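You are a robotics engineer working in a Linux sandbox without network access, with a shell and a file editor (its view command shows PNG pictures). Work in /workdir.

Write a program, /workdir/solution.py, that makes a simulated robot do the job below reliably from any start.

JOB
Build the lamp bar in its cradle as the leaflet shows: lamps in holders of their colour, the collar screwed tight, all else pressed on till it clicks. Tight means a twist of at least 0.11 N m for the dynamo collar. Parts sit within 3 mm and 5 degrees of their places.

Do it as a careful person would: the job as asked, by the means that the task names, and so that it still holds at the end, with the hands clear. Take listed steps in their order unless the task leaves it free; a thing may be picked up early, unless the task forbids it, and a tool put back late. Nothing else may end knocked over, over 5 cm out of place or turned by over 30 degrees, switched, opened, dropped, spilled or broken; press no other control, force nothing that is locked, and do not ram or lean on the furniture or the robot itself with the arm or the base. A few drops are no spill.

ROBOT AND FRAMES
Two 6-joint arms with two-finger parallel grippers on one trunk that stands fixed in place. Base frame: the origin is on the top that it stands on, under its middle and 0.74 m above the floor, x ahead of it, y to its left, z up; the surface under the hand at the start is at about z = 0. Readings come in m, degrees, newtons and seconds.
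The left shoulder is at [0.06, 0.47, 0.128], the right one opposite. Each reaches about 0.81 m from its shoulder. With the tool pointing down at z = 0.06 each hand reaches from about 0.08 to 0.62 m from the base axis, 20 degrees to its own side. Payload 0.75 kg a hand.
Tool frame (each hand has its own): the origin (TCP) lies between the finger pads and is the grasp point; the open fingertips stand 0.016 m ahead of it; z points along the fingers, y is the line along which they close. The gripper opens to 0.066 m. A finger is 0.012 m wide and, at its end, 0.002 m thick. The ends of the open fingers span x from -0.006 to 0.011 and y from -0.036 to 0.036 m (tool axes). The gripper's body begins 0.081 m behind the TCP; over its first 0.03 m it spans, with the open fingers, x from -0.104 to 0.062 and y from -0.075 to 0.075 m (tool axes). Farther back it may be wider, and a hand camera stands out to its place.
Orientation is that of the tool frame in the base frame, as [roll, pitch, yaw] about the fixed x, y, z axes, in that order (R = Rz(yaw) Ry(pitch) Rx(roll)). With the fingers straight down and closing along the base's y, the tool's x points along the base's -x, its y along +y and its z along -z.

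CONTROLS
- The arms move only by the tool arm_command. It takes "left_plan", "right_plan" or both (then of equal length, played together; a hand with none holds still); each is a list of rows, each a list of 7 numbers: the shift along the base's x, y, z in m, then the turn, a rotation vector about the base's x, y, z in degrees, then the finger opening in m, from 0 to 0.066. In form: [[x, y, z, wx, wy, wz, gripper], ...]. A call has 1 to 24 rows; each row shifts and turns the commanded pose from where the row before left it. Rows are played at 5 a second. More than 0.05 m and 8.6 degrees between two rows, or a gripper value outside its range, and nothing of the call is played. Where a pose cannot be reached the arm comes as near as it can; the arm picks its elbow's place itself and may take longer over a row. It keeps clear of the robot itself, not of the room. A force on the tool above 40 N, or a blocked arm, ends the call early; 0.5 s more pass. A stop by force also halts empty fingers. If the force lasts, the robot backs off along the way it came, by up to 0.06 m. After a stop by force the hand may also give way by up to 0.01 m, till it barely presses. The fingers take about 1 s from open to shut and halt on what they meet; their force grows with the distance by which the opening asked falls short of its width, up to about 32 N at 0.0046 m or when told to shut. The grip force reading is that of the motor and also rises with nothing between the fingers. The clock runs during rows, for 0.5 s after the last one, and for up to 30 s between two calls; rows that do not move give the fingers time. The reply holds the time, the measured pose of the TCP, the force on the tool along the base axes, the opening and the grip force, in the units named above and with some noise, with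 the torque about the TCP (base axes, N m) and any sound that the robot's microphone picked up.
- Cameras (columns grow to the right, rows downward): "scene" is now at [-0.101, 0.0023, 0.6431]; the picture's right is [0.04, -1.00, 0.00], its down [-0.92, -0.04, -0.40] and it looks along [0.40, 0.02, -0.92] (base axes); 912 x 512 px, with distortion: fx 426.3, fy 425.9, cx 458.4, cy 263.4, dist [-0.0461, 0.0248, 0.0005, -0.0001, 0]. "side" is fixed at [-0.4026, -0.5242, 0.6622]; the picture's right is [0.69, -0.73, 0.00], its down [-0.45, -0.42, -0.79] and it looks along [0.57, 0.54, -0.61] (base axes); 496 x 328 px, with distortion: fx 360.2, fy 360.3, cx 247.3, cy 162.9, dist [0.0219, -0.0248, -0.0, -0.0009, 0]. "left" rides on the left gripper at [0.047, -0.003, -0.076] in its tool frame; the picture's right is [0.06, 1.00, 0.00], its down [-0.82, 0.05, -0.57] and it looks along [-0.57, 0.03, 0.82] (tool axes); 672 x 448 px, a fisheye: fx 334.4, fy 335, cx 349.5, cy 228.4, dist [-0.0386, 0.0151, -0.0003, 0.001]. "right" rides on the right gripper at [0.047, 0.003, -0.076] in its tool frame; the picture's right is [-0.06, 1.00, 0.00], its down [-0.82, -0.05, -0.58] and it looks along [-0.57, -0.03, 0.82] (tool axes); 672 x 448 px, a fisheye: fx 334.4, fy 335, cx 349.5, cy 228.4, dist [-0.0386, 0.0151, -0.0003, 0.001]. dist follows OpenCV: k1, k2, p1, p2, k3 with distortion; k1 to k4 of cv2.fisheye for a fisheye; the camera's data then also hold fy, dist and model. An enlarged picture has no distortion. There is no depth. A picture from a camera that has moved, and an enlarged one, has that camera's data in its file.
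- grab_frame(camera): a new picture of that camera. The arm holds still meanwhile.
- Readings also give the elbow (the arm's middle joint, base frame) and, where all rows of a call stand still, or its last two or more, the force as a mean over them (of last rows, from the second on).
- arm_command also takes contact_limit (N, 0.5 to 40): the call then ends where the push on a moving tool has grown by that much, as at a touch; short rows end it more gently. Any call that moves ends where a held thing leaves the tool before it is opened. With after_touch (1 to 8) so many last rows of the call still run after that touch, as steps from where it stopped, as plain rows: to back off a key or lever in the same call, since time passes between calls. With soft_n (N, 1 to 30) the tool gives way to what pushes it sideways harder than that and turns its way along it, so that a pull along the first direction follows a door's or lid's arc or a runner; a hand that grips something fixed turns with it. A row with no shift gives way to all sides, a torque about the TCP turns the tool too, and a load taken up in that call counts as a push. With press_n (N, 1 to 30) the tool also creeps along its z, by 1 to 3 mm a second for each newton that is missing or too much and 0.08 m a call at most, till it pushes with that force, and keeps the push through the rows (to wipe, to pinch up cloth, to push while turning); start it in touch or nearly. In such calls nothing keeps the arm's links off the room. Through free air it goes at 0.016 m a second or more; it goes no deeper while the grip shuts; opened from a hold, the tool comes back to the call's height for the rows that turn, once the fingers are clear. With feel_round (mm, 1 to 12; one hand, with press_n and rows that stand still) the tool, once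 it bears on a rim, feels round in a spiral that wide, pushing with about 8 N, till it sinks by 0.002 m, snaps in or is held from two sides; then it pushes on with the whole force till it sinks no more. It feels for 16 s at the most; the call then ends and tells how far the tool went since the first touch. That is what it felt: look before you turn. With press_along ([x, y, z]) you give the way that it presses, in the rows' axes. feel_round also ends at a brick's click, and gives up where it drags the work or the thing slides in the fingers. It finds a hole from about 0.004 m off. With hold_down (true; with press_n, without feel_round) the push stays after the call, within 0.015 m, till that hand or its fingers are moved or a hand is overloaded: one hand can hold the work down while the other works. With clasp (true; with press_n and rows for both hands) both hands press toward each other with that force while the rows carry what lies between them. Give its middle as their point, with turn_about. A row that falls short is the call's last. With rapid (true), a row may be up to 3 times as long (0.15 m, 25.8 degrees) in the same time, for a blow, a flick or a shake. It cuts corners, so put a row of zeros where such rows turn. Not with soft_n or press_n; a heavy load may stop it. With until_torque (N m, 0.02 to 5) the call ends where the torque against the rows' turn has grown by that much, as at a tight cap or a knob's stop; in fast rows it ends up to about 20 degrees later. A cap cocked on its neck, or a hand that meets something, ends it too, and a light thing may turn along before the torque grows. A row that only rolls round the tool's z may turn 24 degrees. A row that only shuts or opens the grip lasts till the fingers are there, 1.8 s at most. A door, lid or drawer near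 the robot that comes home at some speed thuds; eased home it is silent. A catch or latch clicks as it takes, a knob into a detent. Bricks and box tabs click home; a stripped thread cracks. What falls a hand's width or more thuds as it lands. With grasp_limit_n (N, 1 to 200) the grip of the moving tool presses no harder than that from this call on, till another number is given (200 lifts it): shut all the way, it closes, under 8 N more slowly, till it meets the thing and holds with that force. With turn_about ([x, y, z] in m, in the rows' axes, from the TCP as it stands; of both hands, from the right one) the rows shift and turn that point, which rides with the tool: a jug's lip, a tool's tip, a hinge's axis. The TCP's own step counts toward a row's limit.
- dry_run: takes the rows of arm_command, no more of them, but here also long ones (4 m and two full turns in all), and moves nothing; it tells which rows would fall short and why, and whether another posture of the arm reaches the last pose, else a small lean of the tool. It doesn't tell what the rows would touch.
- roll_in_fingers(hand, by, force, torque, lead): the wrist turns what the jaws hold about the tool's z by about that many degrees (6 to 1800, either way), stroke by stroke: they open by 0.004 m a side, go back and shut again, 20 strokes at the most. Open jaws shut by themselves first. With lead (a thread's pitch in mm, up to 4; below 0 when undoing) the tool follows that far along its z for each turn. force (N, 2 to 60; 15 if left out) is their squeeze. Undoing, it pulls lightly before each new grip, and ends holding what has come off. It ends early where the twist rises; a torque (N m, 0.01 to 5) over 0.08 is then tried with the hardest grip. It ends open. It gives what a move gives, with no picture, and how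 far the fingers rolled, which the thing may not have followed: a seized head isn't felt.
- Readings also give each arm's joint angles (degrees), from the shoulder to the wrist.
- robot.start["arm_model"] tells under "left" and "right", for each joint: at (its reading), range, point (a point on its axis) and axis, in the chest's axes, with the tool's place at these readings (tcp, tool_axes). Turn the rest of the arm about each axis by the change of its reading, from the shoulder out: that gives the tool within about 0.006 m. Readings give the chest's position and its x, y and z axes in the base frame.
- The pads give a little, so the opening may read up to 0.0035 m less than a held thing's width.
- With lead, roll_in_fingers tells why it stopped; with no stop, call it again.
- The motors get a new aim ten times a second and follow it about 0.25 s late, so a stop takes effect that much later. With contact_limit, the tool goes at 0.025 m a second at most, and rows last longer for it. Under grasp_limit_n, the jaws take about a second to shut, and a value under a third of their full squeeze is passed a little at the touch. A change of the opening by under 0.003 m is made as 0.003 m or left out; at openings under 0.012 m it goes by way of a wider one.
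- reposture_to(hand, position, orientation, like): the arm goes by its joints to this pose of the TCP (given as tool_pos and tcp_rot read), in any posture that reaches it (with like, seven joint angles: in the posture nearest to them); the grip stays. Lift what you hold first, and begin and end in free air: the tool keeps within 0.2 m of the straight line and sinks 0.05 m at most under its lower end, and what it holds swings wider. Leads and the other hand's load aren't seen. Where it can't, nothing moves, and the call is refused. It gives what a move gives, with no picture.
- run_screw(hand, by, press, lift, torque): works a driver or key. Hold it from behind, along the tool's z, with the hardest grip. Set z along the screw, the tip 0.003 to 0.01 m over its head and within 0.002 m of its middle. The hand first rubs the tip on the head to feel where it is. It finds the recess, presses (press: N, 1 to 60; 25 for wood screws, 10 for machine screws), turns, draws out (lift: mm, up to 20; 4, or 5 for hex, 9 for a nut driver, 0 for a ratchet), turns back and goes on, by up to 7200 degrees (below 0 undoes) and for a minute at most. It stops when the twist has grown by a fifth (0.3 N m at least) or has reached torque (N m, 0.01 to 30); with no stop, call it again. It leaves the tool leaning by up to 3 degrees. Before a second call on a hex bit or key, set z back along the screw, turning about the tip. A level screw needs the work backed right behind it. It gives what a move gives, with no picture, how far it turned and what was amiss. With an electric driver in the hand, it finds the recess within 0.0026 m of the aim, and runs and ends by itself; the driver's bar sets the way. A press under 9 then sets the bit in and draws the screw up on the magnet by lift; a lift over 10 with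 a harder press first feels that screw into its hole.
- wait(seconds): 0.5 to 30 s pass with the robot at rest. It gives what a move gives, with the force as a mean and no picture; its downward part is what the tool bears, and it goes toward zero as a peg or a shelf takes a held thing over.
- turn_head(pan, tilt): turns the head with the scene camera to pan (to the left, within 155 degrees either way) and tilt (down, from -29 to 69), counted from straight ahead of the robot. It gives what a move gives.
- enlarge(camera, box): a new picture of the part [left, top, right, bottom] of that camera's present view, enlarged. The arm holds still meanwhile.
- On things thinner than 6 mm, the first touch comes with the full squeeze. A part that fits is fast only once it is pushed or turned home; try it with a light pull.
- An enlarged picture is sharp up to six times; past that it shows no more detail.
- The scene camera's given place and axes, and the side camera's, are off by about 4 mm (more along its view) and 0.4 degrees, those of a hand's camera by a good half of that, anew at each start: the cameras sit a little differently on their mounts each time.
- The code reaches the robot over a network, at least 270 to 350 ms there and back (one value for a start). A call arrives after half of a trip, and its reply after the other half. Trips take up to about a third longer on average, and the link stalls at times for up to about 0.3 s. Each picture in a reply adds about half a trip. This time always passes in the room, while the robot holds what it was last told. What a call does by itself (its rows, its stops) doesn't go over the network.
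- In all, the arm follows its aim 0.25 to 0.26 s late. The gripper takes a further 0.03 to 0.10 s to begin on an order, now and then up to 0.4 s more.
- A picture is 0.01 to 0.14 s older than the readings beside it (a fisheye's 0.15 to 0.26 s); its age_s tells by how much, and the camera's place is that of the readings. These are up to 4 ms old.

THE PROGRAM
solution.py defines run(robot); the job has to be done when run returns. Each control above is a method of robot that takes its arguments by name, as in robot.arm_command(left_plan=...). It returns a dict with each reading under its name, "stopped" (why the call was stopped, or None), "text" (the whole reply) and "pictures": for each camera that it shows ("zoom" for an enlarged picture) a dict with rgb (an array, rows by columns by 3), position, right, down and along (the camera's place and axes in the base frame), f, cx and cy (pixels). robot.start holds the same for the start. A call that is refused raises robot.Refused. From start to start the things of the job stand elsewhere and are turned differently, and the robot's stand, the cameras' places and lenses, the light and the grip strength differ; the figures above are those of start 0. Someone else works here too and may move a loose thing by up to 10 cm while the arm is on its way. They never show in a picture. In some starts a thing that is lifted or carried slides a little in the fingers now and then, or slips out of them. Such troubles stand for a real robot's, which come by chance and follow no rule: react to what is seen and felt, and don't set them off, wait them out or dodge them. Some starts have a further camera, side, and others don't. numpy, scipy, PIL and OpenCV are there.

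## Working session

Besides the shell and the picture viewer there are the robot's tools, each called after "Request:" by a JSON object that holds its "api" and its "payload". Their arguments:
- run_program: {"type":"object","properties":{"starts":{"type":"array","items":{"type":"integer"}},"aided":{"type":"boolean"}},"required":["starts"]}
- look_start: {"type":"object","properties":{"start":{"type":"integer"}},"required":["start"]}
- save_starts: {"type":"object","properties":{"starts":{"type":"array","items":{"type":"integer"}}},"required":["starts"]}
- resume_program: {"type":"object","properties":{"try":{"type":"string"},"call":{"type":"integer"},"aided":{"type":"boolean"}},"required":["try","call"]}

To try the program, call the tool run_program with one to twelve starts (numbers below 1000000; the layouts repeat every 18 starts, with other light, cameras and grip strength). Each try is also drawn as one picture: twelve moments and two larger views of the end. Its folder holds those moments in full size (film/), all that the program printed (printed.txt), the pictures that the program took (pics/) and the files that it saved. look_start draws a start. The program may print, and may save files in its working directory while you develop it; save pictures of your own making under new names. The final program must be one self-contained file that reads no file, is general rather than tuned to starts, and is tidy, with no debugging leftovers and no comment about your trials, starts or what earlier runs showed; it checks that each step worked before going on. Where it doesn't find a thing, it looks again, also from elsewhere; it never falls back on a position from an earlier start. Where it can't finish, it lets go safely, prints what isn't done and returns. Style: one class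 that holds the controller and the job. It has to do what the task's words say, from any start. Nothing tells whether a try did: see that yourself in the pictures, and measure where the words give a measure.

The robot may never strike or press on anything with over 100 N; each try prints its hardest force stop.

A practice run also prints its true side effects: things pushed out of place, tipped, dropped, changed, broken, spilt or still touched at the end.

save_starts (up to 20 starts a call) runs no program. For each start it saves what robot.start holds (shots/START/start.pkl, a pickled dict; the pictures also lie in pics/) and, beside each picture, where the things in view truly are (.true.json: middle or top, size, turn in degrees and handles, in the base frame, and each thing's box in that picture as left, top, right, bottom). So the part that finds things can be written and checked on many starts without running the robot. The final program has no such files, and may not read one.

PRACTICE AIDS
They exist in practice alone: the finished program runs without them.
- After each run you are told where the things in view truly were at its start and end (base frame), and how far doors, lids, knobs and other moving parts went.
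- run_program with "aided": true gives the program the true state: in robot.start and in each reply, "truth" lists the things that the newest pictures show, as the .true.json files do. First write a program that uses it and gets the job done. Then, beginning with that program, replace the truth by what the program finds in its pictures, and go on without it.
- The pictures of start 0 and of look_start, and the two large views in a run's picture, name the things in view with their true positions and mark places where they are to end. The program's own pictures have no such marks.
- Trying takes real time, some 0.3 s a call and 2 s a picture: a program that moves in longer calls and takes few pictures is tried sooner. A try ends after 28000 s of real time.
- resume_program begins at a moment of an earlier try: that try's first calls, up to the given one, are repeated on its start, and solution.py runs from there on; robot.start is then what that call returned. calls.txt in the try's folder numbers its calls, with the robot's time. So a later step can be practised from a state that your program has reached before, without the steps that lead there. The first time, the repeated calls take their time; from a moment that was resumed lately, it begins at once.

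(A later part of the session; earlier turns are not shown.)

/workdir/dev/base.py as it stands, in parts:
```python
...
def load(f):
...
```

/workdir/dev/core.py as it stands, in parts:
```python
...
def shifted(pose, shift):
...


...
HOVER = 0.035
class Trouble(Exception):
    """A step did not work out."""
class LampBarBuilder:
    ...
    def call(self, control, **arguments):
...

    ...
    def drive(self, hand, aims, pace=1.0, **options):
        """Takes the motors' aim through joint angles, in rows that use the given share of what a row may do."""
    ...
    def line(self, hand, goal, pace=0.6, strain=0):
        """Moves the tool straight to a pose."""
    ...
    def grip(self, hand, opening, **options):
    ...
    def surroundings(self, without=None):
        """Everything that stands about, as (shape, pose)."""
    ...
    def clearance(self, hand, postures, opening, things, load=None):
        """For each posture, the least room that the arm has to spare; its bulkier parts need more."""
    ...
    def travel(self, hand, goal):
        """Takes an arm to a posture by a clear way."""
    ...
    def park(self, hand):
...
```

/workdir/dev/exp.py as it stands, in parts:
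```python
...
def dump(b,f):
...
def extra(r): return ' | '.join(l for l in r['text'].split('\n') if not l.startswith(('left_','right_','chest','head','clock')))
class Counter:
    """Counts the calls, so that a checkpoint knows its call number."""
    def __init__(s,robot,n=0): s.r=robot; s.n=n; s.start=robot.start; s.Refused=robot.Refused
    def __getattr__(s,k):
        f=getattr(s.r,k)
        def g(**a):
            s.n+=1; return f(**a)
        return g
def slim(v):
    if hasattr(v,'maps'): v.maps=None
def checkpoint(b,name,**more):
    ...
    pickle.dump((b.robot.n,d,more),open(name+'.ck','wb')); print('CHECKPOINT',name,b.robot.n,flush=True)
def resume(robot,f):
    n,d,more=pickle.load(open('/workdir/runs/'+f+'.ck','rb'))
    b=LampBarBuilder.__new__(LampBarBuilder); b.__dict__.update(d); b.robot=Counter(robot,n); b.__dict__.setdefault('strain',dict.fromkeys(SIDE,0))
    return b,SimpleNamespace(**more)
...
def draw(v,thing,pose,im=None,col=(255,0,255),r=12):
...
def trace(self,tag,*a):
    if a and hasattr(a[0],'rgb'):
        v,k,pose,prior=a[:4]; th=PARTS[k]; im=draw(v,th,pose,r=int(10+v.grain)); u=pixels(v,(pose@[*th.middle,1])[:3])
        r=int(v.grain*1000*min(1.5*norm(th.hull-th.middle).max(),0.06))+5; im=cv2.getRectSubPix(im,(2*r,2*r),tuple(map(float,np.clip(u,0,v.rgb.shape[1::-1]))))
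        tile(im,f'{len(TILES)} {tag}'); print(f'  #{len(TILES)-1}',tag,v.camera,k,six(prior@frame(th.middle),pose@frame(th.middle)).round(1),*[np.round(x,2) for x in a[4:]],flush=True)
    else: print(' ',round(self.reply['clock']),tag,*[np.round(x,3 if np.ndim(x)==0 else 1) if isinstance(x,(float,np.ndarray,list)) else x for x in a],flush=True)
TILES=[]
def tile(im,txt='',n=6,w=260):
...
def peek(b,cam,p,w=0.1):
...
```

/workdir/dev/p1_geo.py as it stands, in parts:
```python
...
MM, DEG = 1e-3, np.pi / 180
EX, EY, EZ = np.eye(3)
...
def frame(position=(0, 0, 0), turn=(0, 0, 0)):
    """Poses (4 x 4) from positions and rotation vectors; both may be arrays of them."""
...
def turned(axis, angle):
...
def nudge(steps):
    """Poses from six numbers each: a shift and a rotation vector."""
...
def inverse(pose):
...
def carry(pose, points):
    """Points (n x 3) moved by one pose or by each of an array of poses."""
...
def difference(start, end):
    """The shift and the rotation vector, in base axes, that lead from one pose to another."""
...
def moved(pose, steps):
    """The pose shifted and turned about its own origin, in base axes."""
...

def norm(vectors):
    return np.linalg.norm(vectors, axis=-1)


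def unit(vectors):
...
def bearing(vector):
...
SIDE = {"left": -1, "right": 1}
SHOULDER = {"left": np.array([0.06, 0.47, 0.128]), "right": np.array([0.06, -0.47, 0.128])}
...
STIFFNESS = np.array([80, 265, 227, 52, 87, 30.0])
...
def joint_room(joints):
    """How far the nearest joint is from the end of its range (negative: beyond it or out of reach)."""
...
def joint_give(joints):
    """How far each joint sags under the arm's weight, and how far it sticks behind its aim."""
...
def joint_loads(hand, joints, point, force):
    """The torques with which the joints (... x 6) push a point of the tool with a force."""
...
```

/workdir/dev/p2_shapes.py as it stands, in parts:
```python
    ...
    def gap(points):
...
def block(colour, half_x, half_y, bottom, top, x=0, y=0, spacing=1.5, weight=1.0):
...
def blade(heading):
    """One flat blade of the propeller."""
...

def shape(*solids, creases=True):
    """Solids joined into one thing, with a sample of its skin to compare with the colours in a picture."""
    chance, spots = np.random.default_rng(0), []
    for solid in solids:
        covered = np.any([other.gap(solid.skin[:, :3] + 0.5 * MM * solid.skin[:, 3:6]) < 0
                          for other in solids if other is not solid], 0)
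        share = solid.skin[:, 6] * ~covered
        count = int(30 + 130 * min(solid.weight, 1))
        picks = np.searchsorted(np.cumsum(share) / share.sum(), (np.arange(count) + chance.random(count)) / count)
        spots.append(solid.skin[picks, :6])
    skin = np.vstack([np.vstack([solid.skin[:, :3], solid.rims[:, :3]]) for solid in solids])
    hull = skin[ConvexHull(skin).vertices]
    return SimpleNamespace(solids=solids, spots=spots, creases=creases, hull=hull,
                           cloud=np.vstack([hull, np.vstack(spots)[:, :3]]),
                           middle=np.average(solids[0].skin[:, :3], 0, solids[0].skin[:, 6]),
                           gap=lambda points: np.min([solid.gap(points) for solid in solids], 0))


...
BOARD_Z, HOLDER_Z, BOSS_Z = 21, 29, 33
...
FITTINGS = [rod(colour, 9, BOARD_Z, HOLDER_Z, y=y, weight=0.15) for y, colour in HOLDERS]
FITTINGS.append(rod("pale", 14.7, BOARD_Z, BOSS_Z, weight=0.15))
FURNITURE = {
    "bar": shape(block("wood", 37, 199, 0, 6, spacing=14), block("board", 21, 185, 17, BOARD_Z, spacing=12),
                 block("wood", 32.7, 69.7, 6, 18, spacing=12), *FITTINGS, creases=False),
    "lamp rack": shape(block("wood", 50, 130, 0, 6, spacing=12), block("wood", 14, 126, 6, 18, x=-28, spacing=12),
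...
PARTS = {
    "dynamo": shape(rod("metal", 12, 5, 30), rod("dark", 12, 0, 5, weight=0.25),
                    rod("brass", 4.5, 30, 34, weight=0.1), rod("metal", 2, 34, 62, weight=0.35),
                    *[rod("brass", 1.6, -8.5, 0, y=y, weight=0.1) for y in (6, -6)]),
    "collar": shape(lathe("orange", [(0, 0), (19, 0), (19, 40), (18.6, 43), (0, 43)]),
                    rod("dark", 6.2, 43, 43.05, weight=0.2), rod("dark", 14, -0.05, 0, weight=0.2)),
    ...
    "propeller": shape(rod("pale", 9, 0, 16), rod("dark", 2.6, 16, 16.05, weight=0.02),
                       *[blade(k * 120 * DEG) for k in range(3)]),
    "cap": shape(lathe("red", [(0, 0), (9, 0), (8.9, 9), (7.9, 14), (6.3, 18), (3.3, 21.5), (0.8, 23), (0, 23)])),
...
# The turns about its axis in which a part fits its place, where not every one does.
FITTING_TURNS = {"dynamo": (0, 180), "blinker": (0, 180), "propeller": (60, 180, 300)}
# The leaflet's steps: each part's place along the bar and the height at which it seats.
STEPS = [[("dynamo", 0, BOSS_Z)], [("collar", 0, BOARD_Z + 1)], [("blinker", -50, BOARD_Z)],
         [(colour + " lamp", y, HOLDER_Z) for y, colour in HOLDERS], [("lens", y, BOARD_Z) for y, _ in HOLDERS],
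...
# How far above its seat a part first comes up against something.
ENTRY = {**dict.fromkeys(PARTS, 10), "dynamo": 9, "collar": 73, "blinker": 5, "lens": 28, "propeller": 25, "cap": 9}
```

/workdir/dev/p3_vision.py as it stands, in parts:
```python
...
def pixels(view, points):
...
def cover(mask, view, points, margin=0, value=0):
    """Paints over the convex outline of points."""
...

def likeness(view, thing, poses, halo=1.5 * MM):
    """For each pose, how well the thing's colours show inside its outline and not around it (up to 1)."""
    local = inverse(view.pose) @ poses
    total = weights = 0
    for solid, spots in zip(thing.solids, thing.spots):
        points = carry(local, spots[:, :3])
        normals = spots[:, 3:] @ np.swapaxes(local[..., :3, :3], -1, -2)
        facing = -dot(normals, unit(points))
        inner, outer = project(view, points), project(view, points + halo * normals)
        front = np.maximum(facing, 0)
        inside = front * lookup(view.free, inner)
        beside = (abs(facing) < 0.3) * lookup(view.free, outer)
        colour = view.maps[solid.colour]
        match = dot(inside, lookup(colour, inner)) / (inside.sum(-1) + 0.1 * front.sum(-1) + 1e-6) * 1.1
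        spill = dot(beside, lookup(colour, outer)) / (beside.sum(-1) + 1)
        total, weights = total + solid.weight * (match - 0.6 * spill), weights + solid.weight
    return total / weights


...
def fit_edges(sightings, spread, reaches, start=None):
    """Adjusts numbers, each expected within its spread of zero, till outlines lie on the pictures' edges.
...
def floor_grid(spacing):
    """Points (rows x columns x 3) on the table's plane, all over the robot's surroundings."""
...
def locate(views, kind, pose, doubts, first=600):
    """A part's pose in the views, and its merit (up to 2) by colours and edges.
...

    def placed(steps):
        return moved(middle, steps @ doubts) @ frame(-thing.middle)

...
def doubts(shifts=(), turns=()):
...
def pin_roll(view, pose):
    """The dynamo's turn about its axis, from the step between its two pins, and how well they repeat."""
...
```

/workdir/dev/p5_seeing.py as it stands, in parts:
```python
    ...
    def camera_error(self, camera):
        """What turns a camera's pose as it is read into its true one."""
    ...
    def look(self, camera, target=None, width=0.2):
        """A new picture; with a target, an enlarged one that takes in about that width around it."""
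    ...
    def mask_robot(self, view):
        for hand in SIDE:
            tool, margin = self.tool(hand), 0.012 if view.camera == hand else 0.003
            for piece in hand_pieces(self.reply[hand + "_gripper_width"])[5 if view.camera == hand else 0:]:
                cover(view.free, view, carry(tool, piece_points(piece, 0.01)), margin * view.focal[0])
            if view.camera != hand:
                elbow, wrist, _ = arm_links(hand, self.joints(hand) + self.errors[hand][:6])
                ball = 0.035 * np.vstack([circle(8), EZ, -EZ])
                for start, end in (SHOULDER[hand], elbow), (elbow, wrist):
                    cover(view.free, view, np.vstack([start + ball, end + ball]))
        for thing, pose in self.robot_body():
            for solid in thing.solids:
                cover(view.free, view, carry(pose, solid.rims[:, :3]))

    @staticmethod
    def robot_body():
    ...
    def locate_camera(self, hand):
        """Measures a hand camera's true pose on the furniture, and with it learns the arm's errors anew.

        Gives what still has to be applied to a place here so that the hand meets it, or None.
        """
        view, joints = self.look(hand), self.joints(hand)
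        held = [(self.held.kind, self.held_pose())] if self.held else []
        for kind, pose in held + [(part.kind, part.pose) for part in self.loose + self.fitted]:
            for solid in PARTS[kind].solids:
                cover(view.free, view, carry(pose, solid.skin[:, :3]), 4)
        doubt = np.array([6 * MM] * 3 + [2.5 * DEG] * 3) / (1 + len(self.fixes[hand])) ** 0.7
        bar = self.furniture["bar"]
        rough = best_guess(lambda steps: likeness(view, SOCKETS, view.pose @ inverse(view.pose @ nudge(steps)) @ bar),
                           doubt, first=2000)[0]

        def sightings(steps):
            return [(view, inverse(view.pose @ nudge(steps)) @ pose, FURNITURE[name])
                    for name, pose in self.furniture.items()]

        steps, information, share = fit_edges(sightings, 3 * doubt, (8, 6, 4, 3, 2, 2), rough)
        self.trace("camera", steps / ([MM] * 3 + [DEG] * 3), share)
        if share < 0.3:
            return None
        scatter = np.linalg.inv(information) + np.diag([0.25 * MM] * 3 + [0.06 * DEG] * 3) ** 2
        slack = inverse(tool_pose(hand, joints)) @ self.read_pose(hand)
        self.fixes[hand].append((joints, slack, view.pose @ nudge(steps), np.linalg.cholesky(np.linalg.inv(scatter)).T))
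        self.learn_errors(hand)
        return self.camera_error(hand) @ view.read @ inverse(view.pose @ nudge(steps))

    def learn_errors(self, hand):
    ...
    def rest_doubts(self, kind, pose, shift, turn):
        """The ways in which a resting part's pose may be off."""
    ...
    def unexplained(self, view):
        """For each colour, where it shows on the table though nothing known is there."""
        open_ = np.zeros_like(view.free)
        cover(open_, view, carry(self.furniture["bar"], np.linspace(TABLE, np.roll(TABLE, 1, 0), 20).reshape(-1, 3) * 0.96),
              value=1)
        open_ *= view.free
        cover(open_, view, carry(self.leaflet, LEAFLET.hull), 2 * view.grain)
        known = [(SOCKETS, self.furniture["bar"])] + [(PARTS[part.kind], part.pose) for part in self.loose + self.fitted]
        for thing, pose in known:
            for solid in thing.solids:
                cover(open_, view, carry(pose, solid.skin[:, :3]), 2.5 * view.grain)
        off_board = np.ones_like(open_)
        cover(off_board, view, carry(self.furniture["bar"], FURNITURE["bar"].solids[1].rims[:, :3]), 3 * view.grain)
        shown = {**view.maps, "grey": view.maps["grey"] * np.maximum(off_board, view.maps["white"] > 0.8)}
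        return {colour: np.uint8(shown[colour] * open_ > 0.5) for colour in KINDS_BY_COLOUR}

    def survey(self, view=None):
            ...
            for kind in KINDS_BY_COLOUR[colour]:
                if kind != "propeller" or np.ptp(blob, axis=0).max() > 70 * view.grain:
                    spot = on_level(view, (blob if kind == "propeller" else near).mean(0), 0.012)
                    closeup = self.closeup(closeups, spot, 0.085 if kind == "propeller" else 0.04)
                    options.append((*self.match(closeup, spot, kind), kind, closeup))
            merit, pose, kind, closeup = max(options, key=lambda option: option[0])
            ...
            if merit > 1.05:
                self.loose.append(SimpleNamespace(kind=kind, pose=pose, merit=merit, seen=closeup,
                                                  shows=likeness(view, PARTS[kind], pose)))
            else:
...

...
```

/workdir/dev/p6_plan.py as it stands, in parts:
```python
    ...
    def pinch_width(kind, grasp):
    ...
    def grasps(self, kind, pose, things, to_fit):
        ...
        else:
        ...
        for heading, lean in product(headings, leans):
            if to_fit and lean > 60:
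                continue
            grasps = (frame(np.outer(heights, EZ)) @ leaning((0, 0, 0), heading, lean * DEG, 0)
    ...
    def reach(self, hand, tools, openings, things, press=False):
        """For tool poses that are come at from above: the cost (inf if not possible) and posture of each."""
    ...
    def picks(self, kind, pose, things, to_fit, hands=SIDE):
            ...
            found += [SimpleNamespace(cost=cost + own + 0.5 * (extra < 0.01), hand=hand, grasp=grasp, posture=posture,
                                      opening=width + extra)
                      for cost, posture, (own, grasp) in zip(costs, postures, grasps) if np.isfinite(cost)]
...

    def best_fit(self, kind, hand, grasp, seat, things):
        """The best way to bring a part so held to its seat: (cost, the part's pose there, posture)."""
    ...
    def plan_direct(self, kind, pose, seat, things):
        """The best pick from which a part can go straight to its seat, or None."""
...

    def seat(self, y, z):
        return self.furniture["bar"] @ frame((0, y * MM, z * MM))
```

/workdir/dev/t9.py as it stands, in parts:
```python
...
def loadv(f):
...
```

Request:
{"api": "resume_program", "payload": {"try": "023_start0", "call": 90}}

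```text
start 0: the program ran to its end; ended at 503 s after 7 calls; force stops 0; side effects: nl bar is still touched; nl collar is still touched; picture: runs/024_start0/film.png
truly, at the start (base frame, m): dynamo middle [0.286, -0.333, 0.012], turned -116.0 degrees; dynamo collar middle [0.322, -0.232, 0.021], turned 105.0 degrees; blinker block middle [0.218, -0.125, 0.012], turned 50.0 degrees; red lamp middle [0.377, -0.019, 0.007], turned -158.0 degrees; green lamp middle [0.383, 0.028, 0.007], turned -51.0 degrees; yellow lamp middle [0.305, 0.321, 0.013], turned 18.0 degrees; yellow lamp middle [0.379, 0.221, 0.007], turned 155.0 degrees; green lamp middle [0.319, 0.383, 0.007], turned -101.0 degrees; red lamp middle [0.239, 0.114, 0.007], turned -145.0 degrees; lamp lens middle [0.378, 0.094, 0.012], turned -107.0 degrees; lamp lens middle [0.144, 0.267, 0.012], turned 90.0 degrees; lamp lens middle [0.239, 0.441, 0.012], turned -38.0 degrees; lamp lens middle [0.256, 0.374, 0.012], turned -89.0 degrees; lamp lens middle [0.368, 0.437, 0.012], turned -124.0 degrees; lamp lens middle [0.23, 0.203, 0.012], turned 125.0 degrees; propeller middle [0.047, -0.3, 0.008], turned -71.0 degrees
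truly, at the end (base frame, m): dynamo middle [0.171, 0.036, 0.06], turned -89.0 degrees; dynamo collar middle [0.17, 0.036, 0.046], turned 136.0 degrees; blinker block middle [0.218, -0.125, 0.012], turned 50.0 degrees; red lamp middle [0.377, -0.019, 0.007], turned -158.0 degrees; green lamp middle [0.383, 0.028, 0.007], turned -51.0 degrees; yellow lamp middle [0.305, 0.321, 0.013], turned 18.0 degrees; yellow lamp middle [0.379, 0.221, 0.007], turned 155.0 degrees; green lamp middle [0.319, 0.383, 0.007], turned -101.0 degrees; red lamp middle [0.239, 0.114, 0.007], turned -145.0 degrees; lamp lens middle [0.378, 0.094, 0.012], turned -107.0 degrees; lamp lens middle [0.144, 0.267, 0.012], turned 90.0 degrees; lamp lens middle [0.239, 0.441, 0.012], turned -38.0 degrees; lamp lens middle [0.256, 0.374, 0.012], turned -89.0 degrees; lamp lens middle [0.368, 0.437, 0.012], turned -124.0 degrees; lamp lens middle [0.23, 0.203, 0.012], turned 125.0 degrees; propeller middle [0.047, -0.3, 0.008], turned -71.0 degrees
0.15 fingers rolled: 5.0 | strokes: 2 | stopped: the twist at the wrist rose to the torque asked for
 t 341.9 p [177.65  35.1   54.15] F [-0.7, 0.4, -0.4] w 0.0659 the twist at the wrist rose to the torque asked for
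[76.2 37.5 67.   4.7 75.3 59. ] [0.02, 0.0, -0.06]
0.2 fingers rolled: 0.0 | strokes: 2 | stopped: the twist at the wrist rose to the torque asked for
 t 379.9 p [179.26  35.38  45.  ] F [0.1, 0.7, 0.4] w 0.0655 the twist at the wrist rose to the torque asked for
[76.4 39.1 66.   4.  76.  64.3] [-0.06, 0.06, -0.03]
0.26 fingers rolled: 4.0 | strokes: 2 | stopped: the twist at the wrist rose to the torque asked for
 t 418.3 p [173.24  37.46  40.21] F [-0.2, 2.7, 1.0] w 0.0659 the twist at the wrist rose to the torque asked for
[ 76.6  40.3  64.9   5.2  76.8 125. ] [-0.06, 0.03, -0.07]
0.33 fingers rolled: 25.0 | strokes: 2 | stopped: the twist at the wrist rose to the torque asked for
 t 456.4 p [180.87  34.18  41.15] F [-0.1, -0.6, -0.1] w 0.0655 the twist at the wrist rose to the torque asked for
[75.9 39.9 65.3  4.7 76.8 89.6] [-0.02, 0.0, -0.06]
0.42 fingers rolled: 7.0 | strokes: 1 | stopped: the grip shut on nothing
 t 498.6 p [180.7   33.82  37.93] F [-0.4, 1.2, 0.7] w 0.0444 the grip shut on nothing
[ 75.7  40.9  64.2   5.2  78.  144.3] [-0.06, 0.0, -0.15]
0.55 fingers rolled: 0.0 | strokes: 0 | stopped: the jaws are shut, and hold nothing
 t 500.9 p [180.69  33.72  38.14] F [1.1, 4.0, 2.9] w 0.044 the jaws are shut, and hold nothing
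[ 75.7  40.9  64.2   5.3  78.  144.8] [-0.09, -0.07, -0.23]
0.75 fingers rolled: 0.0 | strokes: 0 | stopped: the jaws are shut, and hold nothing
 t 503.3 p [180.61  33.45  38.28] F [-0.5, -2.0, 1.0] w 0.0433 the jaws are shut, and hold nothing
[ 75.8  40.9  64.2   4.9  78.1 146.1] [0.0, -0.09, -0.24]
```

```bash
cd /workdir/dev
python - <<'E'
from t9 import *
v,m=loadv('023_start0/c1'); P=shifted(m.pose,1.5*MM*EZ)
im=draw(v,PARTS['collar'],P,r=14); im=draw(v,PARTS['dynamo'],shifted(m.pose,11*MM*EZ),im,(0,255,255),r=14)
cv2.imwrite('/tmp/a.png',cv2.resize(im[:,200:720,::-1],None,fx=1.6,fy=1.6))
E
```

```text
(no output)
```

View /tmp/a.png

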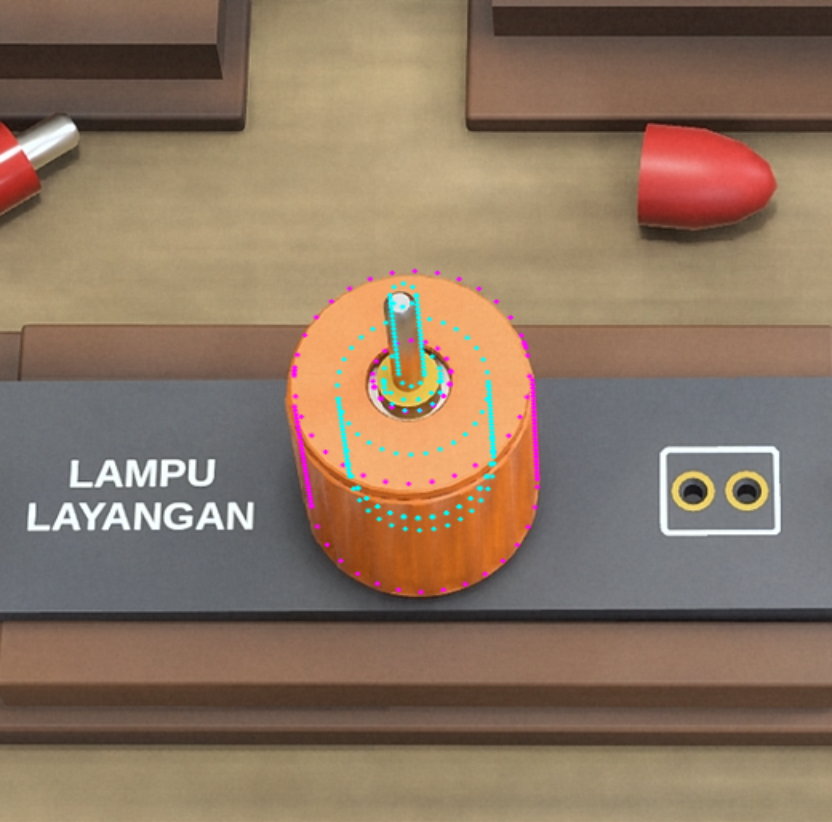

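```bash
cd /workdir/dev; python - <<'E'
s=open('p2_shapes.py').read()
s=s.replace('''def shape(*solids, creases=True):''','''def placed(solid, shift):
    """A copy of a solid, shifted."""
    copy = SimpleNamespace(**vars(solid))
    copy.centre, copy.gap = solid.centre + shift, lambda points: solid.gap(points - shift)
    copy.skin, copy.rims = solid.skin + np.pad(shift, (0, 4)), solid.rims + np.pad(shift, (0, 9))
    return copy


def shape(*solids, creases=True):''')
s=s.replace('''FURNITURE = {
    "bar": shape(block("wood", 37, 199, 0, 6, spacing=14), block("board", 21, 185, 17, BOARD_Z, spacing=12),
''','''BOARD = block("board", 21, 185, 17, BOARD_Z, spacing=12)
FURNITURE = {
    "bar": shape(block("wood", 37, 199, 0, 6, spacing=14), BOARD,
''')
s=s.replace("[(0, 0), (19, 0), (19, 40), (18.6, 43), (0, 43)]","[(0, 0), (19.3, 0), (19.3, 41), (19, 43), (0, 43)]")
s=s.replace("*[blade(k * 120 * DEG) for k in range(3)]","*[blade(heading * DEG) for heading in (60, 180, 300)]")
s=s.replace('"propeller": (60, 180, 300)','"propeller": (0, 120, 240)')
s=s.replace('("collar", 0, BOARD_Z + 1)','("collar", 0, 23)')
s=s.replace('''"collar": 73,''','''"collar": 72,''')
open('p2_shapes.py','w').write(s)

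s=open('p3_vision.py').read()
s=s.replace('''    def placed(steps):
        return moved(middle''','''    def posed(steps):
        return moved(middle''').replace("placed(steps)","posed(steps)")
open('p3_vision.py','w').write(s)

s=open('p5_seeing.py').read()
s=s.replace('''        """Measures a hand camera's true pose on the furniture, and with it learns the arm's errors anew.

        Gives what still has to be applied to a place here so that the hand meets it, or None.
        """
        view, joints = self.look(hand), self.joints(hand)
        held = [(self.held.kind, self.held_pose())] if self.held else []
        for kind, pose in held + [(part.kind, part.pose) for part in self.loose + self.fitted]:
            for solid in PARTS[kind].solids:
                cover(view.free, view, carry(pose, solid.skin[:, :3]), 4)
''','''        """Measures a hand camera's true pose on the furniture, and with it learns the arm's errors anew."""
        view, joints = self.look(hand), self.joints(hand)
        for part in self.loose:
            hide(view.free, view, PARTS[part.kind], part.pose, 2)
''')
s=s.replace('''        self.trace("camera", steps / ([MM] * 3 + [DEG] * 3), share)
        if share < 0.3:
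            return None
''','''        self.trace("camera", steps / ([MM] * 3 + [DEG] * 3), share)
        if share < 0.3:
            return
''')
s=s.replace('''        return self.camera_error(hand) @ view.read @ inverse(view.pose @ nudge(steps))
''','')
s=s.replace('''        for thing, pose in self.robot_body():
            for solid in thing.solids:
                cover(view.free, view, carry(pose, solid.rims[:, :3]))
''','''        for thing, pose in self.robot_body():
            hide(view.free, view, thing, pose)
''')
s=s.replace('''            for solid in thing.solids:
                cover(open_, view, carry(pose, solid.skin[:, :3]), 2.5 * view.grain)
''','''            hide(open_, view, thing, pose, 2.5 * view.grain)
''')
s=s.replace('FURNITURE["bar"].solids[1].rims','BOARD.rims')
open('p5_seeing.py','w').write(s)
s=open('p3_vision.py').read()
s=s.replace('''def likeness(''','''def hide(mask, view, thing, pose, margin=0):
    for solid in thing.solids:
        cover(mask, view, carry(pose, np.vstack([solid.skin[::3, :3], solid.rims[:, :3]])), margin)


def likeness(''')
open('p3_vision.py','w').write(s)

s=open('p6_plan.py').read()
a=s.index('    def seat(self')
s=s[:a]+'''    def free_spots(self, hand, things):
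        """A few places on the table, with room around them, where a hand works well."""
        grid = floor_grid(0.02).reshape(-1, 3)
        inside = carry(inverse(self.furniture["bar"]), grid)
        grid = grid[(abs(inside[:, 1]) < 0.36) & (inside[:, 0] > -0.2) & (inside[:, 0] < 0.17)]
        room = np.min([thing.gap(carry(inverse(pose), grid + 5 * MM * EZ)) for thing, pose in things], 0)
        cost = (abs(norm(grid[:, :2] - SHOULDER[hand][:2]) - 0.38) + 0.5 * norm(grid - self.furniture["bar"][:3, 3])
                - 4 * np.minimum(room, 0.065))
        spots = []
        for spot in grid[room > 0.03][np.argsort(cost[room > 0.03])]:
            if len(spots) < 4 and all(norm(spot - other) > 0.07 for other in spots):
                spots.append(spot)
        return spots

    @staticmethod
    def rests(kind, grasp, spot, tilt, hand):
        """Poses in which a part so held may be put down at a spot; a lying one has its top toward a shoulder."""
        thing, level = PARTS[kind], 90 * DEG - bearing(grasp[:3, 1])
        headings = bearing(SHOULDER[hand] - spot) + np.array([0, -25, 25] if tilt else range(0, 360, 45)) * DEG
        poses = [turned(EZ, heading) @ turned(EY, tilt) @ turned(EZ, level + roll) @ frame(-thing.middle)
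                 for heading in headings for roll in (0, np.pi)]
        return [shifted(pose, spot - carry(pose, thing.hull)[:, 2].min() * EZ) for pose in poses]

    def plan_move(self, kind, pose, seat, things):
        """The best pick, with the pose to put the part down in, that makes it easier to fit; or None."""
        picks = self.picks(kind, pose, things, to_fit=False)
        stands = kind in ("collar", "propeller")
        for tilt in [0, 90 * DEG] if stands else [90 * DEG]:
            options = []
            for hand in SIDE:
                spots = self.free_spots(hand, things)
                for pick in [pick for pick in picks if pick.hand == hand][:10]:
                    options += self.put_downs(kind, pick, spots, tilt, things)
            options.sort(key=lambda option: option.cost)
            if options and stands and tilt:
                return options[0]
            tried = []
            for option in options:
                if len(tried) < 8 and not any(np.allclose(option.rest[:3, 2:], pose, atol=5e-3) for pose in tried):
                    tried.append(option.rest[:3, 2:])
                    if self.plan_direct(kind, option.rest, seat, things):
                        return option
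        return None

    def put_downs(self, kind, pick, spots, tilt, things):
        """The pick, once for each pose in which it can put its part down at one of the spots."""
        width = self.pinch_width(kind, pick.grasp)
        ranked = [(0.1 * rank + 0.1 * (hand != pick.hand), rest) for rank, spot in enumerate(spots) for hand in SIDE
                  if 0.25 < norm(spot - SHOULDER[hand]) < 0.6 for rest in self.rests(kind, pick.grasp, spot, tilt, hand)]
        if not ranked:
            return []
        tools = shifted(np.array([rest for _, rest in ranked]), MM * EZ) @ pick.grasp
        costs, postures = self.reach(pick.hand, tools, (width + 0.01,), things)
        return [SimpleNamespace(**{**vars(pick), "cost": pick.cost + cost + own, "rest": rest, "rest_posture": posture})
                for (own, rest), cost, posture in zip(ranked, costs, postures) if np.isfinite(cost)]

    def choose(self, kind, seat):
        """The part to handle next for a seat and how: straight to the seat if any can, else to a better place."""
        parts = [part for part in self.loose if part.kind == kind]
        for planner in self.plan_direct, self.plan_move:
            plans = []
            for part in sorted(parts, key=lambda part: part.failures + norm(part.pose[:3, 3] - seat[:3, 3])):
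                pick = planner(kind, part.pose, seat, self.surroundings(without=part))
                if pick:
                    plans.append((pick.cost + part.failures, part, pick))
                if len(plans) == (3 if planner == self.plan_direct else 1):
                    break
            if plans:
                return min(plans, key=lambda plan: plan[0])[1:]
        raise Trouble(f"no way to take a {kind}")

    def seat(self, y, z):
        return self.furniture["bar"] @ frame((0, y * MM, z * MM))

'''
s=s.replace("opening=width + extra)","opening=width + extra, rest=None)")
s=s.replace('''            if to_fit and lean > 60:
                continue''','''            if to_fit and lean > (0 if kind == "collar" else 60):
                continue''')
open('p6_plan.py','w').write(s)
s=open('p5_seeing.py').read()
s=s.replace("merit=merit, seen=closeup,","merit=merit, seen=closeup, failures=0,")
open('p5_seeing.py','w').write(s)
E
cat > p7_job.py <<'E'
    # ------------------------------------------------------------ handling a part

    def held_pose(self):
        return self.tool(self.held.hand) @ self.held.in_hand

    def forget_aim(self, hand):
        self.aim[hand], self.strain[hand] = self.joints(hand) - joint_give(self.joints(hand))[0], 0

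    def relax(self, hand):
        """Puts the motors' aim where the arm stands, so that it presses on nothing."""
        joints = self.joints(hand)
        self.drive(hand, [joints - joint_give(joints)[0]])
        self.strain[hand] = 0

    def rise(self, hand, height=HOVER):
        self.line(hand, shifted(self.tool(hand), height * EZ))

    def lower(self, hand, goal, heights, point=np.zeros(3), tolerance=1.0 * MM):
        """Comes down toward a pose, pausing at heights above it till a point of the tool is over its place.

        Tells whether the way was free.
        """
        for height in heights:
            for attempt in range(5):
                stage, push = shifted(goal, (height + 1.5 * MM * (attempt == 0)) * EZ), self.reply[hand + "_force"][2]
                stopped = self.line(hand, stage, pace=0.4)
                miss = self.miss(hand, stage, point)
                self.trace("lower", height / MM, miss / MM, self.reply[hand + "_force"])
                if stopped or (miss[2] < -2 * MM and self.reply[hand + "_force"][2] > max(push, 2) + 3):
                    return False
                if norm(miss[:2]) < tolerance * (1 + 0.2 * attempt) and miss[2] > -4 * MM:
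                    break
        return True

    def sight(self, hand, part):
        """Where the hand's camera sees a part that is expected below it."""
        thing = PARTS[part.kind]
        view = self.look(hand, (part.pose @ [*thing.middle, 1])[:3], 3 * norm(thing.hull - thing.middle).max() + 0.01)
        pose, merit = locate([view], part.kind, part.pose, self.rest_doubts(part.kind, part.pose, 3 * MM, 6 * DEG), 1500)
        self.trace("sight", view, part.kind, pose, part.pose, merit)
        if merit < 1.0:
            raise Trouble(f"the {part.kind} is not where it was")
        return pose

    def take(self, part, pick):
        """Picks a part up; or, if it lies otherwise than the pick supposes, only notes how it lies."""
        hand, kind = pick.hand, part.kind
        self.opening[hand] = pick.opening
        self.travel(hand, self.posture(hand, shifted(part.pose @ pick.grasp, HOVER * EZ), pick.posture))
        before, part.pose = part.pose, self.sight(hand, part)
        change = difference(before, part.pose)
        if norm(change[:3]) > 8 * MM or norm(np.cross(change[3:], before[:3, 2])) > 8 * DEG:
            return False
        goal = before @ pick.grasp
        if kind in ("blinker", "propeller"):
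            goal = part.pose @ pick.grasp
        else:
            goal = aligned(before, part.pose) @ pick.grasp
        if not self.lower(hand, goal, [0.012], tolerance=1.5 * MM):
            raise Trouble(f"something is in the way of the {kind}")
        self.line(hand, goal, pace=0.25)
        self.trace("down", self.miss(hand, goal) / MM, self.reply[hand + "_force"])
        self.relax(hand)
        width, tool = self.grip(hand, 0), self.tool(hand)
        self.trace("shut", width / MM, self.miss(hand, goal) / MM)
        if abs(width + 1.2 * MM - self.pinch_width(kind, pick.grasp)) > 2.5 * MM:
            self.grip(hand, pick.opening)
            raise Trouble(f"the {kind} is not between the fingers as it should be")
        slip = frame((inverse(goal) @ tool)[:3, 3] * [1, 0, 1])
        self.loose.remove(part)
        self.held = SimpleNamespace(hand=hand, kind=kind, in_hand=inverse(goal @ slip) @ part.pose, width=width)
        self.rise(hand)
        self.check_grip()
        return True

    def check_grip(self):
        if self.reply[self.held.hand + "_gripper_width"] < self.held.width / 2:
            raise Trouble(f"the {self.held.kind} slipped out of the fingers")

    def measure_hold(self):
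        """Measures anew how the held part sits in the fingers."""
        self.check_grip()
        held, thing = self.held, PARTS[self.held.kind]
        tool, pose = self.tool(held.hand), self.held_pose()
        middle, width = (pose @ [*thing.middle, 1])[:3], max(0.07, 2.5 * norm(thing.hull - thing.middle).max())
        views = [self.look(camera, middle, width) for camera in (held.hand, "scene")]
        turns = [3 * DEG * tool[:3, 1]] + [4 * DEG * pose[:3, 2]] * (held.kind == "propeller")
        ways = doubts(tool[:3, :3].T * [[2 * MM], [0.4 * MM], [2 * MM]], turns)
        found, merit = locate(views, held.kind, pose, ways)
        slid, slid_merit = locate(views, held.kind, pose, 3 * ways, 2000)
        if slid_merit > merit + 0.08:
            found, merit = locate(views, held.kind, slid, ways)
        for view in views:
            self.trace("hold", view, held.kind, found, pose, merit, slid_merit)
        held.in_hand = inverse(tool) @ found

    def show_pins(self):
        """Turns the held part's pins toward the head's camera and measures how they are turned about its axis."""
        held, eye = self.held, self.wide["scene"].pose[:3, 3]
        spot = self.seat(0, 200)[:3, 3] + [0.02, -0.12 * SIDE[held.hand], 0]
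        poses = (frame(spot) @ turned(EZ, bearing(spot - eye)) @ turned(EY, np.arccos(unit(spot - eye)[2]))
                 @ np.array([frame(turn=35 * DEG * way) @ turned(EZ, roll * DEG)
                             for way in circle(8) for roll in range(0, 360, 30)]))
        postures = self.postures(held.hand, poses @ inverse(held.in_hand)).reshape(-1, 6)
        postures = postures[joint_room(postures) > 5 * DEG]
        postures = postures[self.clearance(held.hand, postures, 0.03, self.surroundings()) > 0.02]
        self.travel(held.hand, postures[np.argmin(norm(postures - self.joints(held.hand)))])
        pose = self.held_pose()
        view = self.look("scene", pose[:3, 3], 0.06)
        roll, match = pin_roll(view, pose)
        held.in_hand = held.in_hand @ turned(EZ, roll)
        self.trace("pins", view, held.kind, pose @ turned(EZ, roll), pose, roll / DEG, match)

    def let_go(self):
        """Opens the fingers a little and lifts the hand off the part."""
        hand = self.held.hand
        self.relax(hand)
        self.grip(hand, self.held.width + 0.009)
        self.held = None
        self.rise(hand)

    def put_down(self, rest, posture):
        """Lays the held part down in a resting pose."""
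        held = self.held
        self.travel(held.hand, self.posture(held.hand, shifted(rest @ inverse(held.in_hand), HOVER * EZ), posture))
        self.measure_hold()
        goal = rest @ inverse(held.in_hand)
        self.lower(held.hand, goal, [0.01], tolerance=3 * MM)
        self.bear(rest, 2)
        self.loose.append(SimpleNamespace(kind=held.kind, pose=shifted(rest, (self.held_pose() - rest)[:3, 3] * [1, 1, 0]),
                                          failures=0, shows=0.7))
        self.let_go()

    # ------------------------------------------------------------ fitting a part

    def locate_seat(self, hand, seat):
        """How far off the hand's camera sees a seat, going by the board and all that stands on it nearby."""
        view, bar = self.look(hand), self.furniture["bar"]
        hide(view.free, view, PARTS[self.held.kind], self.held_pose(), 3 * view.grain)
        near = [placed(solid, (inverse(bar) @ part.pose)[:3, 3]) for part in self.fitted
                for solid in PARTS[part.kind].solids if norm(part.pose[:2, 3] - seat[:2, 3]) < 0.1]
        thing = shape(BOARD, *FITTINGS, *near)
        steps, _, share = fit_edges(lambda steps: [(view, inverse(view.pose) @ moved(seat, steps) @ inverse(seat) @ bar, thing)],
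                                    [1.2 * MM] * 3 + [0.5 * DEG] * 3, (8, 6, 4, 3, 2, 2))
        self.trace("seat", view, thing, moved(seat, steps) @ inverse(seat) @ bar, seat, steps / ([MM] * 3 + [DEG] * 3), share)
        return steps[:3] * (share > 0.25)

    def bring(self, seat):
        """Holds the part over its seat; gives the pose that it is to have there, as this hand sees it."""
        held = self.held
        for _ in range(3):
            cost, place, posture = self.best_fit(held.kind, held.hand, inverse(held.in_hand), seat, self.surroundings())
            self.trace("bring", cost, posture / DEG)
            if not np.isfinite(cost):
                break
            above = shifted(place, (ENTRY[held.kind] + 14) * MM * EZ)
            self.travel(held.hand, self.posture(held.hand, above @ inverse(held.in_hand), posture))
            before = held.in_hand
            self.measure_hold()
            change = difference(before, held.in_hand)
            if norm(change[:3]) < 4 * MM and norm(change[3:]) < 6 * DEG:
                return shifted(place, self.locate_seat(held.hand, seat))
        raise Trouble(f"the {held.kind} cannot be fitted as it is held")

    def bear(self, goal, force):
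        """Aims the held part at a pose and pushes it straight down with a force; tells what was heard."""
        hand, in_hand = self.held.hand, self.held.in_hand
        strain = joint_loads(hand, self.joints(hand), in_hand[:3, 3], -force * EZ) / STIFFNESS
        self.line(hand, goal @ inverse(in_hand), pace=0.15, strain=strain)
        heard = self.reply["text"].partition("heard:")[2].split("\n")[0]
        self.trace("bear", force, self.held_pose()[2, 3] / MM, difference(goal, self.held_pose()) / ([MM] * 3 + [DEG] * 3),
                   self.reply[hand + "_force"], self.reply[hand + "_gripper_width"] / MM, heard)
        return heard

    def press_home(self, place):
        """Lowers the held part into its seat and pushes ever harder; tells whether it clicked."""
        held, forces = self.held, [2, 5, 9, 14, 19, 25, 31]
        self.lower(held.hand, place @ inverse(held.in_hand), [(ENTRY[held.kind] + 3) * MM], held.in_hand[:3, 3])
        height = self.held_pose()[2, 3] - place[2, 3]
        while forces:
            if self.bear(shifted(place, max(height - 4 * MM, 0) * EZ), forces[0]):
                return True
            self.check_grip()
            before, height = height, self.held_pose()[2, 3] - place[2, 3]
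            if before - height < 2 * MM or height < 2 * MM:
                forces.pop(0)
        return False

    def trace(self, *args):
        pass
E
python - <<'E'
s=open('/workdir/dev/p1_geo.py').read()
s=s.replace('''def norm(vectors):''','''def aligned(pose, other):
    """The pose brought to the other's origin and axis with no turn about that axis."""
    return moved(pose, np.append(other[:3, 3] - pose[:3, 3], np.cross(pose[:3, 2], other[:3, 2])))


def norm(vectors):''')
open('/workdir/dev/p1_geo.py','w').write(s)
s=open('/workdir/dev/p7_job.py').read()
s=s.replace('''        goal = before @ pick.grasp
        if kind in ("blinker", "propeller"):
            goal = part.pose @ pick.grasp
        else:
            goal = aligned(before, part.pose) @ pick.grasp
''','''        goal = (part.pose if kind in ("blinker", "propeller") else aligned(before, part.pose)) @ pick.grasp
''')
open('/workdir/dev/p7_job.py','w').write(s)
s=open('/workdir/dev/exp.py').read()
s=s.replace('''    if a and hasattr(a[0],'rgb'):
''','''    if tag=='seat':
        v,th,pose,seat=a[:4]; im=draw(v,th,pose,r=8); u=pixels(v,seat[:3,3]); im=cv2.getRectSubPix(im,(260,260),tuple(map(float,np.clip(u,130,np.array(v.rgb.shape[1::-1])-130))))
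        tile(im,f'{len(TILES)} {tag}'); print(f'  #{len(TILES)-1}',tag,*[np.round(x,2) for x in a[4:]],flush=True)
    elif a and hasattr(a[0],'rgb'):
''')
s=s.replace('''        def g(**a):
            s.n+=1; return f(**a)
''','''        def g(**a):
            s.n+=1; r=f(**a)
            pickle.dump((s.n,k,a,{x:y for x,y in r.items() if x not in('pictures','text','truth')},extra(r),s.note()),s.log); s.log.flush()
            return r
''').replace("s.Refused=robot.Refused","s.Refused=robot.Refused; s.log=open('log.pkl','wb'); s.note=lambda:None")
s=s.replace("b.__dict__.setdefault('strain',dict.fromkeys(SIDE,0))","b.__dict__.setdefault('strain',dict.fromkeys(SIDE,0)); watch(b)\n    for p in b.loose: p.__dict__.setdefault('failures',0)")
s=s.replace("def resume(","def watch(b): b.robot.note=lambda:({h:b.aim[h].copy() for h in SIDE},{h:np.array(b.strain[h]) for h in SIDE},b.held and b.held.kind)\ndef resume(")
open('/workdir/dev/exp.py','w').write(s)
E
sh build.sh
cat > ../solution.py <<'E'
import sys; sys.path.insert(0,'/workdir/dev')
from exp import *
def one(b,kind,y,z):
    S=b.seat(y,z)
    for k in range(4):
        t=time.time(); part,pick=b.choose(kind,S); print('==',kind,part.pose[:2,3]*1000,pick.hand,round(pick.cost,2),'lean',round(np.arccos(-pick.grasp[2,2])/DEG),'rest',pick.rest is not None and pick.rest[:3,3]*1000,round(time.time()-t))
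        b.park('left' if pick.hand=='right' else 'right')
        if not b.take(part,pick): continue
        if pick.rest is not None: b.put_down(pick.rest,pick.rest_posture); continue
        place=b.bring(S); checkpoint(b,kind[:3]+'0',place=place)
        ok=b.press_home(place); peek(b,pick.hand,b.held_pose()[:3,3],0.07); checkpoint(b,kind[:3]+'1',place=place)
        b.let_go(); b.fitted.append(SimpleNamespace(kind=kind,pose=S)); checkpoint(b,kind[:3]+'2'); return ok
def run(robot):
    b,m=resume(robot,'023_start0/b'); b.fitted[-1].pose=b.seat(0,23)
    for p in b.loose:
        if p.kind=='propeller': p.pose=p.pose@turned(EZ,-60*DEG)
    print([p.kind for p in b.loose])
    for a in [('blinker',-50,21),('red lamp',165,29),('lens',165,21)]: print(one(b,*a))
E
```

```text
(no output)
```

Request:
{"api": "resume_program", "payload": {"try": "023_start0", "call": 93}}

```text
start 0: the program crashed; ended at 324 s after 9 calls; force stops 0; side effects: none; picture: runs/025_start0/film.png
truly, at the start (base frame, m): dynamo middle [0.286, -0.333, 0.012], turned -116.0 degrees; dynamo collar middle [0.322, -0.232, 0.021], turned 105.0 degrees; blinker block middle [0.218, -0.125, 0.012], turned 50.0 degrees; red lamp middle [0.377, -0.019, 0.007], turned -158.0 degrees; green lamp middle [0.383, 0.028, 0.007], turned -51.0 degrees; yellow lamp middle [0.305, 0.321, 0.013], turned 18.0 degrees; yellow lamp middle [0.379, 0.221, 0.007], turned 155.0 degrees; green lamp middle [0.319, 0.383, 0.007], turned -101.0 degrees; red lamp middle [0.239, 0.114, 0.007], turned -145.0 degrees; lamp lens middle [0.378, 0.094, 0.012], turned -107.0 degrees; lamp lens middle [0.144, 0.267, 0.012], turned 90.0 degrees; lamp lens middle [0.239, 0.441, 0.012], turned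 -38.0 degrees; lamp lens middle [0.256, 0.374, 0.012], turned -89.0 degrees; lamp lens middle [0.368, 0.437, 0.012], turned -124.0 degrees; lamp lens middle [0.23, 0.203, 0.012], turned 125.0 degrees; propeller middle [0.047, -0.3, 0.008], turned -71.0 degrees
truly, at the end (base frame, m): dynamo middle [0.17, 0.036, 0.06], turned -89.0 degrees; dynamo collar middle [0.17, 0.036, 0.045], turned 138.0 degrees; blinker block middle [0.221, -0.124, 0.007], turned 47.0 degrees; red lamp middle [0.377, -0.019, 0.007], turned -158.0 degrees; green lamp middle [0.383, 0.028, 0.007], turned -51.0 degrees; yellow lamp middle [0.305, 0.321, 0.013], turned 18.0 degrees; yellow lamp middle [0.379, 0.221, 0.007], turned 155.0 degrees; green lamp middle [0.319, 0.383, 0.007], turned -101.0 degrees; red lamp middle [0.239, 0.114, 0.007], turned -145.0 degrees; lamp lens middle [0.378, 0.094, 0.012], turned -107.0 degrees; lamp lens middle [0.144, 0.267, 0.012], turned 90.0 degrees; lamp lens middle [0.239, 0.441, 0.012], turned -38.0 degrees; lamp lens middle [0.256, 0.374, 0.012], turned -89.0 degrees; lamp lens middle [0.368, 0.437, 0.012], turned -124.0 degrees; lamp lens middle [0.23, 0.203, 0.012], turned 125.0 degrees; propeller middle [0.047, -0.3, 0.008], turned -71.0 degrees
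['propeller', 'lens', 'lens', 'lens', 'lens', 'lens', 'lens', 'blinker', 'cap', 'yellow lamp', 'green lamp', 'green lamp', 'yellow lamp', 'red lamp', 'red lamp']
== blinker [ 223.61 -119.95] right 1.86 lean 52 rest False 0
  #0 sight right blinker [-2.3 -0.7 -0.9  0.1  0.  19.3] 1.28
== blinker [ 218.29 -122.64] right 1.65 lean 52 rest False 0
  #1 sight right blinker [ 4.   4.1  0.9  1.1 -0.9  1.7] 1.31
  318 lower 12.0 [-0.4  0.1 -1.4] [-3.  -2.9  3.7]
  320 down [1.2 1.3 2.7] [1.2 0.5 1.6]
  322 shut 17.0 [-0.1  1.3  3. ]
Traceback (most recent call last):
  File "solution.py", line 18, in run
    for a in [('blinker',-50,21),('red lamp',165,29),('lens',165,21)]: print(one(b,*a))
                                                                             ~~~^^^^^^
  File "solution.py", line 8, in one
    if not b.take(part,pick): continue
           ~~~~~~^^^^^^^^^^^
  File "/workdir/dev/core.py", line 1402, in take
    raise Trouble(f"the {kind} is not between the fingers as it should be")
core.Trouble: the blinker is not between the fingers as it should be
```

View /workdir/runs/025_start0/t0.png

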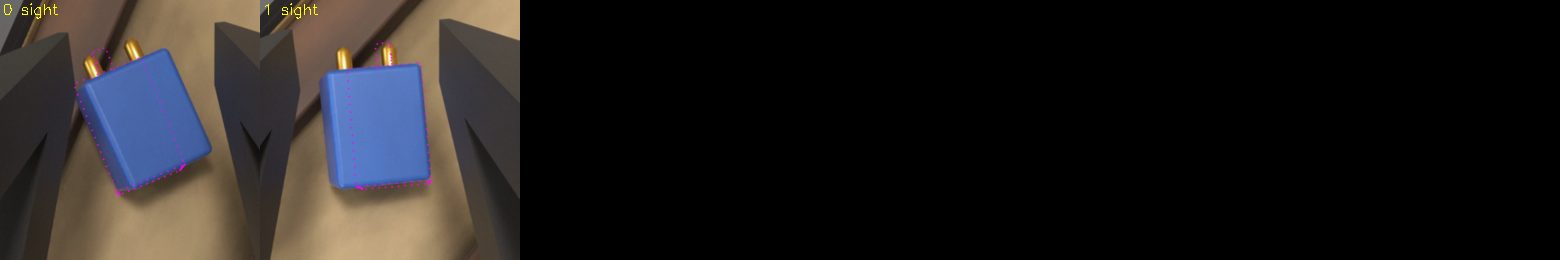

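```bash
cd /workdir/dev; python - <<'E'
import cv2,glob,json
from base import grid
f=sorted(glob.glob('/workdir/runs/025_start0/pics/*zoom.png'))
grid([cv2.resize(cv2.imread(x)[...,::-1],(750,500)) for x in f[-2:]],2)
for n in range(18):
    out={}
    for f in glob.glob(f'/workdir/shots/{n}/pics/*.true.json'):
        for t in json.load(open(f))['things']: out[tuple(t['centre'])]=t
    print(n,[(t['name'][:9],round(t['centre'][2]*1000),t['tilt']) for t in out.values() if t['name'].startswith('blink') or abs(t['tilt']-90)>3 and t['tilt']>3])
E
```

```text
0 [('blinker b', 12, 103)]
1 [('blinker b', 7, 90)]
2 [('blinker b', 7, 90)]
3 [('blinker b', 7, 90)]
4 [('blinker b', 7, 90), ('lamp lens', 15, 104)]
5 [('dynamo co', 24, 10), ('blinker b', 9, 90)]
6 [('blinker b', 7, 90)]
7 [('blinker b', 7, 90)]
8 [('dynamo co', 25, 12), ('blinker b', 7, 90)]
9 [('dynamo co', 26, 15), ('blinker b', 7, 90)]
10 [('dynamo', 12, 103), ('blinker b', 7, 90)]
11 [('blinker b', 7, 90)]
12 [('blinker b', 7, 90)]
13 [('dynamo co', 25, 12), ('blinker b', 7, 90), ('red lamp', 8, 99), ('lamp lens', 15, 104)]
14 [('blinker b', 7, 90), ('lamp lens', 15, 109)]
15 [('dynamo co', 25, 11), ('blinker b', 7, 90)]
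16 [('blinker b', 7, 90)]
17 [('blinker b', 7, 90), ('yellow la', 8, 98)]
```

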